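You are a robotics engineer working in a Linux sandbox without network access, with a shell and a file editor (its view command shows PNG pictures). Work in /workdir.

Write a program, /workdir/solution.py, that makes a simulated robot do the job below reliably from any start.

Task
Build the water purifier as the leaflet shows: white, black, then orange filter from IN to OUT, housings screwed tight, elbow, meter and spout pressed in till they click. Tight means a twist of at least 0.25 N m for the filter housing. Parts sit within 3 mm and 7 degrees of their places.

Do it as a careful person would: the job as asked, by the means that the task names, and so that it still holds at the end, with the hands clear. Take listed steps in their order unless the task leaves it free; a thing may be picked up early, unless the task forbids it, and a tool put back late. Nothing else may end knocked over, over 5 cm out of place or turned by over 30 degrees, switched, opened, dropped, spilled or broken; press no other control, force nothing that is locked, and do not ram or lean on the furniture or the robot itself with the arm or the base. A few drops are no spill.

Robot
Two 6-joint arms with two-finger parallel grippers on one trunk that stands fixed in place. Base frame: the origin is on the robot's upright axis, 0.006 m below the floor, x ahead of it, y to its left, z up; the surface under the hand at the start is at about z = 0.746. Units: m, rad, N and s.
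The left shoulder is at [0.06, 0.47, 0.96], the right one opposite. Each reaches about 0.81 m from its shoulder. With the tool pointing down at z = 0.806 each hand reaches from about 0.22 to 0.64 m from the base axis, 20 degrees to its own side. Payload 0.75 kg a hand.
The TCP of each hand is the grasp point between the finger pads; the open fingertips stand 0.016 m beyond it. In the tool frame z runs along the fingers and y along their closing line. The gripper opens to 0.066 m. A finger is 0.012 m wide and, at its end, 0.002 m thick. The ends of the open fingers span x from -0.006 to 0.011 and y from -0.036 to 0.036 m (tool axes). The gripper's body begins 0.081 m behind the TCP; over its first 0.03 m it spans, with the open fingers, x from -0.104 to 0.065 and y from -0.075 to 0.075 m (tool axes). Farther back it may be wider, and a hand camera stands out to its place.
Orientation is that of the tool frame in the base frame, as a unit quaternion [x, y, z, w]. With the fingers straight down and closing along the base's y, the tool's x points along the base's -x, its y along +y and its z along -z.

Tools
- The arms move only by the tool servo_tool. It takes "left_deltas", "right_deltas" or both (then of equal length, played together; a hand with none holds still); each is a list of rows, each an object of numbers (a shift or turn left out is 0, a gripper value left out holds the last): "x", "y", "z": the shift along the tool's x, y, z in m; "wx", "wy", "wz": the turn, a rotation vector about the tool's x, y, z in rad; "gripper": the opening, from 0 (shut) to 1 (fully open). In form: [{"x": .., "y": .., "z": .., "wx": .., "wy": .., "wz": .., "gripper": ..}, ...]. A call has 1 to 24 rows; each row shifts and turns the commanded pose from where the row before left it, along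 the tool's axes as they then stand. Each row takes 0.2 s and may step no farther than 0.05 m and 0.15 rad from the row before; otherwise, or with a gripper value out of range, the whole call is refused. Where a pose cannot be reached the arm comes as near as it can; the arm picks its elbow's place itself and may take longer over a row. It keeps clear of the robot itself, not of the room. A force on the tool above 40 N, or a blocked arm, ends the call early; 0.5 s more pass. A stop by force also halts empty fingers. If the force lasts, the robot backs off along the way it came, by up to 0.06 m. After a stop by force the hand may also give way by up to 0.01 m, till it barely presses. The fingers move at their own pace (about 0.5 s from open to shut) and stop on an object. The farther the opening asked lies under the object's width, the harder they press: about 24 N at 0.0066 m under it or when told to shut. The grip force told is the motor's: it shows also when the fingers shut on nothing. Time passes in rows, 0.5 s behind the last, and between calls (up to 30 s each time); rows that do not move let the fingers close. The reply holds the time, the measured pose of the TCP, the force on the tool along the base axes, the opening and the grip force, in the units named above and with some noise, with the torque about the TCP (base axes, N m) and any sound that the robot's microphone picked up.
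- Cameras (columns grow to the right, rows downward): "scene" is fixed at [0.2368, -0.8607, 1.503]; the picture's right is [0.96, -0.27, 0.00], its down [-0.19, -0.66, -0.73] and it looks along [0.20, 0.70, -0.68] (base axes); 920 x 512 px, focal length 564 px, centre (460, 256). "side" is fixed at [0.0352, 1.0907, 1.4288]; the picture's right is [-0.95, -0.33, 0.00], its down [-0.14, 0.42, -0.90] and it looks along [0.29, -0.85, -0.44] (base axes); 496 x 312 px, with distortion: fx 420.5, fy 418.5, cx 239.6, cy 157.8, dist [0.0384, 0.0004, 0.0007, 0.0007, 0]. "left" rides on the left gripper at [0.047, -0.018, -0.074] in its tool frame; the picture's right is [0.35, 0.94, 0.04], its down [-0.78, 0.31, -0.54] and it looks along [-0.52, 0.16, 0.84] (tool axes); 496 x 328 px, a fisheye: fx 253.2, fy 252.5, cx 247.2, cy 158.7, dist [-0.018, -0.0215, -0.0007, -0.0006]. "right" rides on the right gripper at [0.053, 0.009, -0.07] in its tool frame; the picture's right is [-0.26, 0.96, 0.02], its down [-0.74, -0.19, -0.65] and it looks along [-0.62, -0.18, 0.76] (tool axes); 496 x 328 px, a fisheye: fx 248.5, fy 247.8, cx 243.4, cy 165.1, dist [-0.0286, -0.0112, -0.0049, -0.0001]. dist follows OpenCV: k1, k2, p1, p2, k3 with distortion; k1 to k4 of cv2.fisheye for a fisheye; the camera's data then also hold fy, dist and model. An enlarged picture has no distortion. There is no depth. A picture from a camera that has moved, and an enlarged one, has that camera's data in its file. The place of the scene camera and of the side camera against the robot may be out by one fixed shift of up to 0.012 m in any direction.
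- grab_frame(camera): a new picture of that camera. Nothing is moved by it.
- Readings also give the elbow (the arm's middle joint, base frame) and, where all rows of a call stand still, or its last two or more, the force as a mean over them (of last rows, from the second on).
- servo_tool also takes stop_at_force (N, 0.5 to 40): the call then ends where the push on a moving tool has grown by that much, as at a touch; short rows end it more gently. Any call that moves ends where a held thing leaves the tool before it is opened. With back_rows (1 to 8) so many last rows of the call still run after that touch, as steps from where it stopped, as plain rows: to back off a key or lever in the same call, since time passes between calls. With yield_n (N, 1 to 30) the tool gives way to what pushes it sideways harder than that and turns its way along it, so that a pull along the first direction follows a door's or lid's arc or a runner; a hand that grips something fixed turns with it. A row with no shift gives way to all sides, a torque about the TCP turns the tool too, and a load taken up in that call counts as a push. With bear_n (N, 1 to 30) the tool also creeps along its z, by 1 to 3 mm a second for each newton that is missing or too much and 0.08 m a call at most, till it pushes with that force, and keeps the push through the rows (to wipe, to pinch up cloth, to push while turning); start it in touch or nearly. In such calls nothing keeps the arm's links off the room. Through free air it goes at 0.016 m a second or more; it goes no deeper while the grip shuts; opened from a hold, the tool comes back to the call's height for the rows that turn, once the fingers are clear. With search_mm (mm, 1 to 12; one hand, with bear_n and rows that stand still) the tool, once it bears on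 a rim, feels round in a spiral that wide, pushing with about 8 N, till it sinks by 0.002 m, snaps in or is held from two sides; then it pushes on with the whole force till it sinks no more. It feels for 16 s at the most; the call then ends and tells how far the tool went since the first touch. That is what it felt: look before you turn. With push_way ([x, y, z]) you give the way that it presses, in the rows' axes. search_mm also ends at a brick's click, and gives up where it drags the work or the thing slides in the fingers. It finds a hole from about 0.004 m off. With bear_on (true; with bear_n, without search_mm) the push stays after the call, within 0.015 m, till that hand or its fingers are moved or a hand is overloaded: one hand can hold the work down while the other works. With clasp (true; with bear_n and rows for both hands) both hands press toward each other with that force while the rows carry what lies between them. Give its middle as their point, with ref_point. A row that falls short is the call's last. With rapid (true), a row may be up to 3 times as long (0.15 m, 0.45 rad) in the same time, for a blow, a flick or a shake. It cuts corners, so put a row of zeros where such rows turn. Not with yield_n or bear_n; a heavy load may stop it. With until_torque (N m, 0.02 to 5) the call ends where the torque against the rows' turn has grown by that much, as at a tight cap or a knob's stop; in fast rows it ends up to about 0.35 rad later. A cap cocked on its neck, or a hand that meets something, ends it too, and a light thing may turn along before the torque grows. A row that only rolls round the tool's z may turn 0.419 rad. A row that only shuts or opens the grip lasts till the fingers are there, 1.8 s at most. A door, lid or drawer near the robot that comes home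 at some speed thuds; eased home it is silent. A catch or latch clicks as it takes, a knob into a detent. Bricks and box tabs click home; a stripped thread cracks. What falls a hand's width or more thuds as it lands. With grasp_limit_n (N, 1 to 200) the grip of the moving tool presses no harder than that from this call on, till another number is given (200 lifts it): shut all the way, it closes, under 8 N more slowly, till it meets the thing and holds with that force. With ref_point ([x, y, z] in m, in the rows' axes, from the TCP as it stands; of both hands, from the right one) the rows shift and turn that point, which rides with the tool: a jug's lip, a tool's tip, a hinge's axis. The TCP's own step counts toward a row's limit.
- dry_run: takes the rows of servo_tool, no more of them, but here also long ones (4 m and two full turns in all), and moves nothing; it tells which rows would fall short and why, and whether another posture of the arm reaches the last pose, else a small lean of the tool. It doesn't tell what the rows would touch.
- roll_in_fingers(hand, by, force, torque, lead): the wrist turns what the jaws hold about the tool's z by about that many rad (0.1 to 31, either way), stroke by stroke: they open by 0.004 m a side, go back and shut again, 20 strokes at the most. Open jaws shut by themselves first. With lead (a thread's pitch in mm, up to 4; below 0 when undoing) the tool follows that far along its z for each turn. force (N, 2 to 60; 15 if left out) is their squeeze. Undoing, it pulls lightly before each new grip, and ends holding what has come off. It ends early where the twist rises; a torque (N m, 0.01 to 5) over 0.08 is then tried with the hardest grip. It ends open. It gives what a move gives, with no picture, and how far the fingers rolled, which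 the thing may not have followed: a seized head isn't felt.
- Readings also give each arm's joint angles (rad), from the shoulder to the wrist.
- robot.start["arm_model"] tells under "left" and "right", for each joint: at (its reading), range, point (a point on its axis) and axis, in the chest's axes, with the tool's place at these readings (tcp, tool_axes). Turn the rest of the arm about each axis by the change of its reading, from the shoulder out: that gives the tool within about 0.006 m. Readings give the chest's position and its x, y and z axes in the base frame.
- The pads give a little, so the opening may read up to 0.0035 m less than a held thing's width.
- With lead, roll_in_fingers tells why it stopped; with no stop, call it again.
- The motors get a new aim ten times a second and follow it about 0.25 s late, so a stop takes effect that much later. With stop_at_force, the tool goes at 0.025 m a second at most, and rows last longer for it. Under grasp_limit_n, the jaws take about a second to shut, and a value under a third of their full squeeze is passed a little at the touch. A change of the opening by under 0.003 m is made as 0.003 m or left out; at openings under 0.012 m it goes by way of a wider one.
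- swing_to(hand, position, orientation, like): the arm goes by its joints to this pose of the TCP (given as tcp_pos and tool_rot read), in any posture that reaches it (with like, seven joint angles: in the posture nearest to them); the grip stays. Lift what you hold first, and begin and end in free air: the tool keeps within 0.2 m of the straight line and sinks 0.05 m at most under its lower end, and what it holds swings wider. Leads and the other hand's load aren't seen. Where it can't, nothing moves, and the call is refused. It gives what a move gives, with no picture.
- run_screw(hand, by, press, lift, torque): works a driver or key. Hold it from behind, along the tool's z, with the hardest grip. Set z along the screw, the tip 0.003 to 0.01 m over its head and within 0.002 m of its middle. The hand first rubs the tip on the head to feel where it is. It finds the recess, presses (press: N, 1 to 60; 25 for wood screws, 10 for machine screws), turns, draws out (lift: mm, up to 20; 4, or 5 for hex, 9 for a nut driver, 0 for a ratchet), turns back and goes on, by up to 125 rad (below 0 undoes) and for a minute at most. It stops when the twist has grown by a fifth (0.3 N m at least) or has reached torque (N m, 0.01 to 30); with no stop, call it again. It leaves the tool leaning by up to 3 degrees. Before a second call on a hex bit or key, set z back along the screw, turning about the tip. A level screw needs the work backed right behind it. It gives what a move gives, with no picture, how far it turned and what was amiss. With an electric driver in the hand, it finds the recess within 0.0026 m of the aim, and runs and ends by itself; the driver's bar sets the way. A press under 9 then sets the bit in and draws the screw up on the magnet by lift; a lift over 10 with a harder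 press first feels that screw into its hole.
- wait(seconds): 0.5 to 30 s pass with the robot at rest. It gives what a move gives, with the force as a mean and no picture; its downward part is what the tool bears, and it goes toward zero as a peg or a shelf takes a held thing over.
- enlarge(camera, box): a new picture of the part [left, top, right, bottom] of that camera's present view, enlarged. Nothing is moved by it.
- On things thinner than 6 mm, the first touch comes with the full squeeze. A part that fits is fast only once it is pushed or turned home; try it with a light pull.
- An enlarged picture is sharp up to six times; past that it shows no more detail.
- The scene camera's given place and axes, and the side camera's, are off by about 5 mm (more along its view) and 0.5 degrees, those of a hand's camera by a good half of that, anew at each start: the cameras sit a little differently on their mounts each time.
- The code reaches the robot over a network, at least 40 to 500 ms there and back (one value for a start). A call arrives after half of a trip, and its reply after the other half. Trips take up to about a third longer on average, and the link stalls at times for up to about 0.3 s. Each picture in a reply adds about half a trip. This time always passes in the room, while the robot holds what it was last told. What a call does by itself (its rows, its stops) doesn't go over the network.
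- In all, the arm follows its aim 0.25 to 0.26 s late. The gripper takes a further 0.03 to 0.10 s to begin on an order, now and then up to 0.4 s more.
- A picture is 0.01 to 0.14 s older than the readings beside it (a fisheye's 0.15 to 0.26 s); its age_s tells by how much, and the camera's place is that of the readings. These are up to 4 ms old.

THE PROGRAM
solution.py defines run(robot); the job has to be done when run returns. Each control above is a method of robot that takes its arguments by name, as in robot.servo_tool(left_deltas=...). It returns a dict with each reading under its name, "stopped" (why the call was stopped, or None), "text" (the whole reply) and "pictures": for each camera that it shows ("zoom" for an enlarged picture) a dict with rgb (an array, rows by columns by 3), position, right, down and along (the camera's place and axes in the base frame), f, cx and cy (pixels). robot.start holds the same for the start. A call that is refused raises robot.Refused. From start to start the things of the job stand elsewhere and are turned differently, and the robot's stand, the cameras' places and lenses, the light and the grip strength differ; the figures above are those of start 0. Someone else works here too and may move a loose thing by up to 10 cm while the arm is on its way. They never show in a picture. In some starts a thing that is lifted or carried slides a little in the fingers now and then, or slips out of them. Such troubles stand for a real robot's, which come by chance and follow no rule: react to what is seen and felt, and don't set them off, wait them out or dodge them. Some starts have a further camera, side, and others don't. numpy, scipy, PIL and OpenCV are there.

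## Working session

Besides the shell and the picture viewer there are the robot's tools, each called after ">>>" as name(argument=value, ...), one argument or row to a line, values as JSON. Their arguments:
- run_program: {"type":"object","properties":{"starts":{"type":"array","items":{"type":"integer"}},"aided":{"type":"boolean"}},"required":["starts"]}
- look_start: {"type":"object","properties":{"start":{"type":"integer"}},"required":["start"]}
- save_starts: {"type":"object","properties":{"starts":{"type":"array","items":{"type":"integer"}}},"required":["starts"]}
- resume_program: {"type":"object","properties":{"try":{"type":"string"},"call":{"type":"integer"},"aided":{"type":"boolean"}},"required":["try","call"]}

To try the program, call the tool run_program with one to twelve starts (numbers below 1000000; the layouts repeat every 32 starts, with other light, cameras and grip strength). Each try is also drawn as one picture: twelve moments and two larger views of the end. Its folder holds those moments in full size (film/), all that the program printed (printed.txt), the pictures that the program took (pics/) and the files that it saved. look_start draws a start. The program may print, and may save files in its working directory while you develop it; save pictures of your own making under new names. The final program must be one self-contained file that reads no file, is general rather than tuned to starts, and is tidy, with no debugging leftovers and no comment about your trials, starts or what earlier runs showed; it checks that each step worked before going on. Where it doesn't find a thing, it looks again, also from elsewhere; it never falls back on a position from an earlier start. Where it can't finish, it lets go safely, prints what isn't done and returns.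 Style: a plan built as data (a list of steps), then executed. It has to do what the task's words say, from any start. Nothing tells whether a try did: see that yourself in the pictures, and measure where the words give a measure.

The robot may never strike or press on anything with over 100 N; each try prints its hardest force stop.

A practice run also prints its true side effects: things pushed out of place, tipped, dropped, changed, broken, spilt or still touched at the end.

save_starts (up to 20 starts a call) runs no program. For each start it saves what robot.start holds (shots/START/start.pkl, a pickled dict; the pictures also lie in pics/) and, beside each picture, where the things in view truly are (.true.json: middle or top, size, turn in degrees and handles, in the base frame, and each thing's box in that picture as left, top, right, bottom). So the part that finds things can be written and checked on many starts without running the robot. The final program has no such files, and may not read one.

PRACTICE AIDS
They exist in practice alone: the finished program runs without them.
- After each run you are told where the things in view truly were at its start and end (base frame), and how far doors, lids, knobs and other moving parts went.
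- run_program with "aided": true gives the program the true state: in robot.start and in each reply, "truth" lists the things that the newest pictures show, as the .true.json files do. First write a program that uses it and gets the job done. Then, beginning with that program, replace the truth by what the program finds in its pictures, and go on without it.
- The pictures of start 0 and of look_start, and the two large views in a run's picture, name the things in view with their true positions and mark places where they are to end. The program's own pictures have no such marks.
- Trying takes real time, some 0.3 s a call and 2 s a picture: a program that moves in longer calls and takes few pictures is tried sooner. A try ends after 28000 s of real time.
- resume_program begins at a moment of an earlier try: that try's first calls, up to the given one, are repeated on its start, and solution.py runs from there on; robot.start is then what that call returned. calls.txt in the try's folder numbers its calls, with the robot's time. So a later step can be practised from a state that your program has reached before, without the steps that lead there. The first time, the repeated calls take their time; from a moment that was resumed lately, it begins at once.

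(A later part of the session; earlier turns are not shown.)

```bash
cd /workdir && rm src/exp_base.py && cat src/b_shape.py src/d_view.py
```

```text
# ------------------------------------------------------------------------------------------------------ shapes

# log(red / green), log(blue / green), the leeway of each, and the range of log(brightness)
COLOURS = {
    "any": (0.0, 0.0, 99, 99, 0.0, 9.0),
    "white": (0.02, -0.08, 0.14, 0.16, 4.7, 9.0),
    "grey": (0.02, -0.04, 0.14, 0.15, 4.45, 5.45),
    "black": (0.06, -0.08, 0.18, 0.18, 0.0, 4.15),
    "red": (0.72, -0.18, 0.24, 0.17, 4.2, 9.0),
    "orange": (0.36, -0.85, 0.22, 0.38, 3.7, 4.9),
    "yellow": (0.17, -1.0, 0.2, 0.42, 4.45, 9.0),
    "green": (-0.56, -0.43, 0.36, 0.26, 3.7, 9.0),
    "blue": (-0.42, 0.3, 0.33, 0.24, 3.8, 9.0),
    "purple": (0.38, 0.42, 0.3, 0.35, 3.8, 9.0),
    "wood": (0.13, -0.42, 0.17, 0.25, 4.4, 9.0),
}
COLOUR_NAMES = list(COLOURS)
COLOUR_TABLE = np.array(list(COLOURS.values()), np.float32)


class Shape:
    """The form of a thing, given in mm: its edges, its solids and spots of its colours."""

    def __init__(self, spacing=2.0):
        self.spacing = spacing
        self.edges = np.zeros((0, 9))
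        self.spots = np.zeros((0, 4))
        self.rods = np.zeros((0, 7))
        self.hulls = []
        self.colour = "any"

    def _add_edges(self, points, tangents, radius, pitch):
        extras = np.tile((radius * MM, pitch * MM, COLOUR_NAMES.index(self.colour)), (len(points), 1))
        self.edges = np.vstack([self.edges, np.c_[points * MM, unit(tangents), extras]])

    def _count(self, length, least=1):
        return max(least, int(length / self.spacing + 0.4321))

    def path(self, points, radius=0.0):
        """A sharp edge through the points or, with a radius, both outlines of a tube round them."""
        points = np.asarray(points, float)
        steps = np.diff(points, axis=0)
        for side in (radius, -radius) if radius else (0.0,):
            self._add_edges(points[:-1] + steps / 2, steps, side, np.linalg.norm(steps, axis=1).mean())

    def line(self, a, b, radius=0.0):
        self.path(np.linspace(a, b, self._count(norm(np.subtract(a, b))) + 1), radius)

    def loop(self, corners, radius=0.0):
        for a, b in zip(corners, np.roll(corners, 1, axis=0)):
            self.line(a, b, radius)

    def circle(self, centre, radius, axis=Z, thickness=0.0):
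        count = self._count(2 * np.pi * radius, 20)
        points = ring_of(centre, radius, axis, count)
        for side in (thickness, -thickness) if thickness else (0.0,):
            self._add_edges(points, cross(axis, points - centre), side, 2 * np.pi * radius / count)

    def rod(self, a, b, radius):
        self.rods = np.vstack([self.rods, np.r_[a, b, radius] * MM])

    def hull(self, corners):
        corners = np.asarray(corners, float) * MM
        self.hulls.append((corners, np.unique(ConvexHull(corners).equations.round(7), axis=0)))

    def paint(self, points):
        points = np.asarray(points, float) * MM
        if self.colour != "any":
            self.spots = np.vstack([self.spots, np.c_[points, np.full(len(points), COLOUR_NAMES.index(self.colour))]])

    def drum(self, radius, low, high, at=(0, 0, 0), axis=Z, rims=(True, True), painted=True):
        """A cylinder from low to high along the axis."""
        a, b = np.add(at, low * axis), np.add(at, high * axis)
        self.rod(a, b, radius)
        self.line(a, b, radius)
        for end, sharp in zip((a, b), rims):
            if sharp:
                self.circle(end, radius, axis)
        if painted:
            for share in (0.5,) if high - low < 30 else (0.2, 0.5, 0.8):
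                self.paint(ring_of(a + share * (b - a), radius, axis, 10))

    def face(self, radius, height, depth, at=(0, 0, 0), axis=Z, painted=0.6):
        """The round face that a chamfer of this depth leaves; it is painted at that share of its radius."""
        centre = np.add(at, height * axis)
        self.rod(centre - depth * axis, centre, radius)
        self.circle(centre, radius, axis)
        if painted:
            self.paint(ring_of(centre, painted * radius, axis, 6))

    def block(self, x, y, z):
        self.hull(list(itertools.product(x, y, z)))
        outline = [(x[0], y[0]), (x[1], y[0]), (x[1], y[1]), (x[0], y[1])]
        for height in z:
            self.loop([(*corner, height) for corner in outline])

    def pipe(self, points, radius):
        self.path(points, radius)
        for a, b in zip(points[:-1:2], points[2::2]):
            self.rod(a, b, radius - 0.3)

    def bounds(self):
        """The middle and the radius of a ball that holds the shape."""
        points = np.vstack([self.edges[:, :3], self.rods[:, :3], self.rods[:, 3:6]] + [h[0] for h in self.hulls])
        pads = np.zeros(len(points))
        pads[:len(self.edges) + 2 * len(self.rods)] = np.r_[np.abs(self.edges[:, 6]), np.tile(self.rods[:, 6], 2)]
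        middle = (points.min(0) + points.max(0)) / 2
        return middle, float((np.linalg.norm(points - middle, axis=1) + pads).max())

    def skin(self):
        """Points all over the round solids."""
        return np.vstack([ring_of(centre, rod[6], unit(rod[3:6] - rod[:3]), 12 if rod[6] > 4 * MM else 4)
                          for rod in self.rods
                          for centre in np.linspace(rod[:3], rod[3:6], 2 + int(norm(rod[3:6] - rod[:3]) / 0.02))])

    def hides(self, points, eye, margin=-0.35 * MM):
        """Which points the solids hide from the eye, all in the shape's frame."""
        rays = eye - points
        hidden = np.zeros(len(points), bool)
        with np.errstate(divide="ignore", invalid="ignore"):
            if len(self.rods):
                starts, spans, radii = self.rods[:, :3], self.rods[:, 3:6] - self.rods[:, :3], self.rods[:, 6]
                axes, lengths = unit(spans), np.linalg.norm(spans, axis=1)
                height, climb = points @ axes.T - (starts * axes).sum(1), rays @ axes.T
                a = (rays ** 2).sum(1)[:, None] - climb ** 2 + 1e-14
                b = (points * rays).sum(1)[:, None] - rays @ starts.T - height * climb
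                c = ((points ** 2).sum(1)[:, None] - 2 * points @ starts.T + (starts ** 2).sum(1) - height ** 2
                     - (radii + margin) ** 2)
                root = np.sqrt(b * b - a * c)
                slack = max(margin, -0.05 * MM)
                foot, top = (-slack - height) / climb, (lengths + slack - height) / climb
                enter = np.maximum(np.maximum((-b - root) / a, np.minimum(foot, top)), 0)
                leave = np.minimum(np.minimum((-b + root) / a, np.maximum(foot, top)), 1)
                hidden |= (enter < leave).any(1)
            for _, planes in self.hulls:
                climb = rays @ planes[:, :3].T
                crossing = (margin - planes[:, 3] - points @ planes[:, :3].T) / climb
                enter = np.where(climb < 0, crossing, 0).max(1)
                leave = np.where(climb >= 0, crossing, 1).min(1)
                hidden |= np.maximum(enter, 0) < np.minimum(leave, 1)
        return hidden

    def outline(self, eye):
        """The edge points as they appear from the eye, in the shape's frame."""
        points, tangents, radii = self.edges[:, :3], self.edges[:, 3:6], self.edges[:, 6:7]
        toward = eye - points
        toward -= tangents * (toward * tangents).sum(1, keepdims=True)
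        ratio = np.minimum(np.abs(radii) / (np.linalg.norm(toward, axis=1, keepdims=True) + 1e-9), 1)
        toward = unit(toward)
        return points + np.abs(radii) * ratio * toward + radii * np.sqrt(1 - ratio ** 2) * cross(tangents, toward)

    def distance(self, points):
        """How far each point lies from the solids, at the least; below zero inside them."""
        gaps = np.full(len(points), np.inf)
        if len(self.rods):
            middles, spans = (self.rods[:, :3] + self.rods[:, 3:6]) / 2, self.rods[:, 3:6] - self.rods[:, :3]
            axes = unit(spans)
            height = points @ axes.T - (middles * axes).sum(1)
            square = (points ** 2).sum(1)[:, None] - 2 * points @ middles.T + (middles ** 2).sum(1) - height ** 2
            out = np.sqrt(np.maximum(square, 0)) - self.rods[:, 6]
            up = np.abs(height) - np.linalg.norm(spans, axis=1) / 2
            gaps = np.where((out > 0) & (up > 0), np.hypot(out, up), np.maximum(out, up)).min(1)
        for _, planes in self.hulls:
            gaps = np.minimum(gaps, (points @ planes[:, :3].T + planes[:, 3]).max(1))
        return gaps

# ---------------------------------------------------------------------------------------------------- pictures

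CONTRASTS = np.array([[0.33, 0.34, 0.33], [1, -1, 0], [0.5, 0.5, -1]], np.float32).T
Sight = namedtuple("Sight", "points pixels normals weights colours spots spot_colours share")
Fit = namedtuple("Fit", "pose information pull edge_share colour_share seen_share extent")


def likeness(rgb, colour):
    """How well, from 0 to 1, the pixels match the colour, which is a row of the colour table."""
    logs = np.log(np.maximum(rgb, 0) + 12)
    bright = np.log(np.maximum(rgb @ CONTRASTS[:, 0], 0) + 12)
    off = (((logs[..., 0] - logs[..., 1] - colour[..., 0]) / colour[..., 2]) ** 2
           + ((logs[..., 2] - logs[..., 1] - colour[..., 1]) / colour[..., 3]) ** 2
           + (np.maximum(np.maximum(colour[..., 4] - bright, bright - colour[..., 5]), 0) / 0.25) ** 2)
    return 1 / (1 + off * off)


def sample(image, pixels, border=cv2.BORDER_CONSTANT, method=cv2.INTER_LINEAR):
    return cv2.remap(image, np.clip(pixels, -9, 9999).astype(np.float32), None, method, borderMode=border)


def balanced(normals, weights):
    """Weights that sum to one and let no single direction of edges outweigh the others."""
    some = slice(None, None, 1 + len(weights) // 100)
    alike = np.square(np.square(np.square(normals @ normals[some].T))) @ weights[some] / weights[some].sum()
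    weights = weights / (alike + 0.05)
    return weights / weights.sum()


def main_colours(sight):
    counts = np.bincount(sight.spot_colours, minlength=1)
    return np.flatnonzero(counts > 0.2 * counts.sum())


def picture_pose(picture):
    u, _, vt = np.linalg.svd(np.c_[picture["right"], picture["down"], picture["along"]])
    return pose(picture["position"], u @ vt)


class View:
    """A picture without distortion. Its poses and points are in the frame of its camera."""

    def __init__(self, picture, camera):
        self.camera = camera
        self.image = cv2.GaussianBlur(picture["rgb"].astype(np.float32), (0, 0), 0.7)
        self.size = np.array(self.image.shape[1::-1])
        self.focal = float(picture["f"])
        self.centre = np.array([picture["cx"], picture["cy"]]) - 0.5
        self.layers = {}

    def project(self, points):
        return points[..., :2] * (self.focal / np.maximum(points[..., 2:], MM)) + self.centre

    def shows(self, points, border=4):
        pixels = self.project(points)
        return (points[..., 2] > 0.02) & (pixels > border).all(-1) & (pixels < self.size - 1 - border).all(-1)

    def layer(self, name, shrink):
        """The picture, its edge directions or its likeness to a colour, made smaller by that factor."""
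        if (name, shrink) == ("image", 1):
            return self.image
        if (name, shrink) not in self.layers:
            while sum(layer.nbytes for layer in self.layers.values()) > 5e7:
                del self.layers[next(iter(self.layers))]
            if name == "image":
                layer = cv2.resize(self.image, None, fx=1 / shrink, fy=1 / shrink, interpolation=cv2.INTER_AREA)
            elif name == "edges":
                a = b = 0
                for contrast in CONTRASTS.T[::-1]:
                    mixed = self.layer("image", shrink) @ contrast
                    dx, dy = (cv2.Sobel(mixed, -1, *order, scale=0.25) for order in ((1, 0), (0, 1)))
                    a, b = a + dx * dx - dy * dy, b + 2 * dx * dy
                scale = 1 / (cv2.magnitude(a, b) + (0.09 * (mixed + 40)) ** 2)
                layer = cv2.GaussianBlur(cv2.merge([a * scale, b * scale]), (0, 0), 0.8)
            else:
                layer = np.vstack([likeness(strip, COLOUR_TABLE[name])
                                   for strip in np.array_split(self.layer("image", shrink), 8)])
            self.layers[name, shrink] = layer
        return self.layers[name, shrink]

    def sight(self, shape, place, screens=()):
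        """What shows of the shape at that place, behind the screens, which are pairs of a shape and its place."""
        eye = inverse(place)[:3, 3]
        local = np.vstack([shape.outline(eye), shape.spots[:, :3]])
        points, count = apply(place, local), len(shape.edges)
        facing = ~shape.hides(local, eye)
        seen = facing & self.shows(points)
        for screen, screen_place in screens:
            back = inverse(screen_place)
            seen[seen] = ~screen.hides(apply(back, points[seen]), back[:3, 3], MM)
        spots, points = points[count:][seen[count:]], points[:count]
        pixels = self.project(points)
        strides = self.project(points + shape.edges[:, 3:6] @ place[:3, :3].T * shape.edges[:, 7:8]) - pixels
        lengths = np.linalg.norm(strides, axis=1)
        normals, keep = unit(strides)[:, ::-1] * (-1, 1), seen[:count]
        return Sight(points[keep], pixels[keep], normals[keep], np.minimum(lengths[keep] / 4, 1),
                     shape.edges[keep, 8].astype(int), spots, shape.spots[seen[count:], 3].astype(int),
                     keep.sum() / max(facing[:count].sum(), 1))

    def _read(self, name, shrink, points, shifts):
        x, y, z = (np.add.outer(a, b, dtype=np.float32) for a, b in zip(shifts.T, points.T))
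        scale, centre = self.focal / shrink / np.maximum(z, MM), ((self.centre + 0.5) / shrink - 0.5).tolist()
        return cv2.remap(self.layer(name, shrink), (x * scale + centre[0]).astype(np.float32, copy=False),
                         (y * scale + centre[1]).astype(np.float32, copy=False), cv2.INTER_LINEAR)

    def colour_scores(self, sight, shifts, shrink=1):
        """How well the colours of the sight match the picture after each of the shifts."""
        shares = []
        for colour in main_colours(sight):
            spots = sight.spots[sight.spot_colours == colour]
            shares.append(self._read(colour, shrink, spots[::1 + len(spots) // 12], shifts).mean(1))
        return (np.mean(shares, axis=0) + np.min(shares, axis=0)) / 2 if shares else np.full(len(shifts), 0.7)

    def search(self, sight, shifts, step, least_colour=0.0):
        """How well the sight matches the picture after each of the shifts, which lie a step apart."""
        scores = np.zeros(len(shifts))
        if len(sight.points) < 10:
            return scores
        shrink = 2.0 ** (max(0, round(2 * np.log2(step * self.focal / sight.points[:, 2].mean() / 1.5))) / 2)
        colours = self.colour_scores(sight, shifts, shrink)
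        likely = np.flatnonzero(colours >= least_colour)
        if len(likely):
            some = slice(None, None, 1 + len(sight.points) // 120)
            (x, y), weights = sight.normals[some].T, balanced(sight.normals[some], sight.weights[some])
            edges = self._read("edges", shrink, sight.points[some], shifts[likely])
            match = np.maximum(edges[..., 0] * (x * x - y * y) + edges[..., 1] * (2 * x * y), -0.1)
            scores[likely] = match @ weights * (0.3 + 0.7 * colours[likely])
        return scores

    def match(self, sight, spread):
        """For each edge point, how far along its normal the best edge of the picture lies, and how clear that is."""
        steps = np.arange(-np.ceil(2 * spread) - 3, np.ceil(2 * spread) + 3.1, 0.5)
        lines = sight.pixels[:, None] + sight.normals[:, None] * steps[:, None]
        along = (sight.normals[:, ::-1] * (1, -1))[:, None]
        profiles = sum(sample(self.image, lines + k * along, cv2.BORDER_REPLICATE, cv2.INTER_CUBIC)
                       for k in (-1, 0, 1)) / 3
        slope = np.linalg.norm((profiles[:, 4:] - profiles[:, :-4]) @ CONTRASTS, axis=2)
        before, here, after = slope[:, :-2], slope[:, 1:-1], slope[:, 2:]
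        contrast = here / (profiles[:, 3:-3] @ CONTRASTS[:, 0] + 40)
        alike = likeness(profiles, COLOUR_TABLE[sight.colours][:, None])
        bounding = 0.35 + 0.4 * np.abs(alike[:, 6:] - alike[:, :-6]) + 0.25 * np.maximum(alike[:, 6:], alike[:, :-6])
        clear = ((here >= before) & (here > after) & (contrast > 0.03)) * contrast / (contrast + 0.1) * bounding
        best = (np.arange(len(clear)), (clear * np.exp(-0.5 * (steps[3:-3] / spread) ** 2)).argmax(1))
        bend = np.minimum(before[best] - 2 * here[best] + after[best], -1e-6)
        return steps[3:-3][best[1]] + np.clip(0.25 * (before[best] - after[best]) / bend, -0.5, 0.5), clear[best]

    def slopes(self, sight, pivot):
        """How each edge point moves along its normal with a twist about the pivot."""
        points = sight.points
        rates = np.c_[sight.normals, -(sight.normals * points[:, :2]).sum(1) / points[:, 2]]
        rates *= self.focal / points[:, 2:]
        return np.c_[rates, cross(points - pivot, rates)]

    def fit(self, shape, place, expected, doubt, screens=(), reach=2 * MM):
        """Draws the shape from the place onto the edges within reach; the expected place and its doubt restrain it."""
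        restraint = np.linalg.inv(doubt + np.diag(np.square([0.3 * MM] * 3 + [0.3 * DEG] * 3)))
        sight = self.sight(shape, place, screens)
        if len(sight.points) < 12:
            return None
        scale = self.focal / np.median(sight.points[:, 2])
        noise = np.hypot(0.4, 0.15 * MM * scale)
        for spread in np.geomspace(np.clip(reach * scale, 2.5, 12), 1.0 + noise / 2, 5):
            offsets, clear = self.match(sight, spread)
            slopes, twist, gone = self.slopes(sight, place[:3, 3]), np.zeros(6), twist_between(expected, place)
            for _ in range(3):
                weights = clear * sight.weights / (1 + ((offsets - slopes @ twist) / (0.6 * spread)) ** 2) ** 1.5
                weights *= 30 / max(weights.sum(), 8) / noise ** 2
                information = slopes.T @ (slopes * weights[:, None])
                twist = np.linalg.solve(information + restraint, slopes.T @ (weights * offsets) - restraint @ gone)
            offsets = offsets - slopes @ twist
            share = balanced(sight.normals, sight.weights) @ ((clear > 0.1) & (np.abs(offsets) < 0.6 + noise))
            place = nudged(place, twist)
            sight = self.sight(shape, place, screens)
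            if len(sight.points) < 12:
                return None
        spots = sample(self.image, self.project(sight.spots)[None])[0] if len(sight.spots) else np.zeros((0, 3))
        alike = likeness(spots, COLOUR_TABLE[sight.spot_colours])
        colours = [alike[sight.spot_colours == colour].mean() for colour in main_colours(sight)]
        return Fit(place, information, slopes.T @ (weights * offsets), share, min(colours, default=0.7), sight.share,
                   2 * norm(sight.pixels.std(0)) / scale)

    def find(self, shape, expected, doubt, screens=()):
        """The best fit of the shape within the doubt of the expected place, if any."""
        sight = self.sight(shape, expected, screens)
        if len(sight.points) < 12:
            return None
        middle = sight.points.mean(0)
        scale = self.focal / middle[2]
        extent = norm(sight.pixels.std(0)) / scale
        slopes = self.slopes(sight, middle) / scale
        moves = slopes.T @ slopes / len(slopes)
        bends = moves[3:, 3:] - moves[3:, :2] @ np.linalg.solve(moves[:2, :2] + 1e-4 * np.eye(2), moves[:2, 3:])
        root = np.linalg.cholesky(doubt[3:, 3:] + 1e-10 * np.eye(3))
        strengths, ways = np.linalg.eigh(root.T @ bends @ root)
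        blur, widest = np.sqrt(np.maximum(strengths[1:], 0)) * 2
        blur = max(blur, 2 / scale, widest / 5)
        swing = doubt[:, 3:] @ np.linalg.solve(root.T, ways[:, 2])
        turns = int(1.3 * widest / blur)
        narrow = doubt - np.outer(swing, swing) * (1 - 1 / (1 + 2 * turns) ** 2)
        arm = lever(middle - expected[:3, 3])[:3]
        shifts, odds, step = shift_grid(arm @ narrow @ arm.T, middle, extent, max(1.5 / scale, 0.4 * MM, blur / 2))
        guesses, scores = [], []
        for sigmas in np.arange(-turns, turns + 1) * 2 * blur / max(widest, 1e-9):
            place = nudged(expected, swing * sigmas)
            found = self.search(self.sight(shape, place, screens) if sigmas else sight, shifts, step)
            found *= 1 - 0.02 * (odds + sigmas ** 2)
            for i in peaks(shifts, found, 3 * step + blur, 2, 0):
                guesses.append(shifted(place, shifts[i]))
                scores.append(found[i])
        fits = [self.fit(shape, guesses[i], expected, doubt, screens, step + blur)
                for i in np.argsort(scores)[::-1][:3] if scores[i] > 0.8 * max(scores)]
        return max(filter(None, fits), key=quality, default=None)


def shift_grid(covariance, middle, extent, finest):
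    """Shifts that fill the doubt of a thing's place in the camera, their squared sigmas, and their step."""
    squash = np.diag([1, 1, extent / norm(middle)]) @ turn_onto(Z, unit(middle)).T
    variances, ways = np.linalg.eigh(squash @ covariance @ squash.T)
    widths = 3 * np.sqrt(np.maximum(variances, 1e-12))
    step = max(finest, np.sqrt(widths[1] * widths[2]) / 20, np.prod(widths) ** (1 / 3) / 7)
    lines = [np.arange(-count, count + 1) * step for count in np.round(widths / step).astype(int)]
    cells = np.stack(np.meshgrid(*lines), -1).reshape(-1, 3)
    odds = np.sum((3 * cells / (widths + step)) ** 2, axis=1)
    return cells[odds <= 9] @ ways.T @ np.linalg.inv(squash).T, odds[odds <= 9], step


def quality(fit):
    return fit.edge_share * (0.5 + 0.5 * fit.colour_share)


def peaks(places, scores, apart, count, least):
    """The indices of the best scores whose places lie apart."""
    scores, best = np.array(scores, float), []
    while len(best) < count and len(scores) and scores.max() >= least:
        best.append(scores.argmax())
        scores[np.linalg.norm(places - places[best[-1]], axis=1) < apart] = -np.inf
    return best
SCREW works: clockwise, 4N push, 1080deg from z=11 to z=5 (pitch 2), torque baseline .05-.15, rises ~1.3 Nm/rad; roll stiffness ~9. After until_torque stop command = measured pose (may back-drive) -> finish with small steps. housing opening 57.5-58.2, plug 22.3. Housing order: middle first.
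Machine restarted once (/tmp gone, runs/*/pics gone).
```

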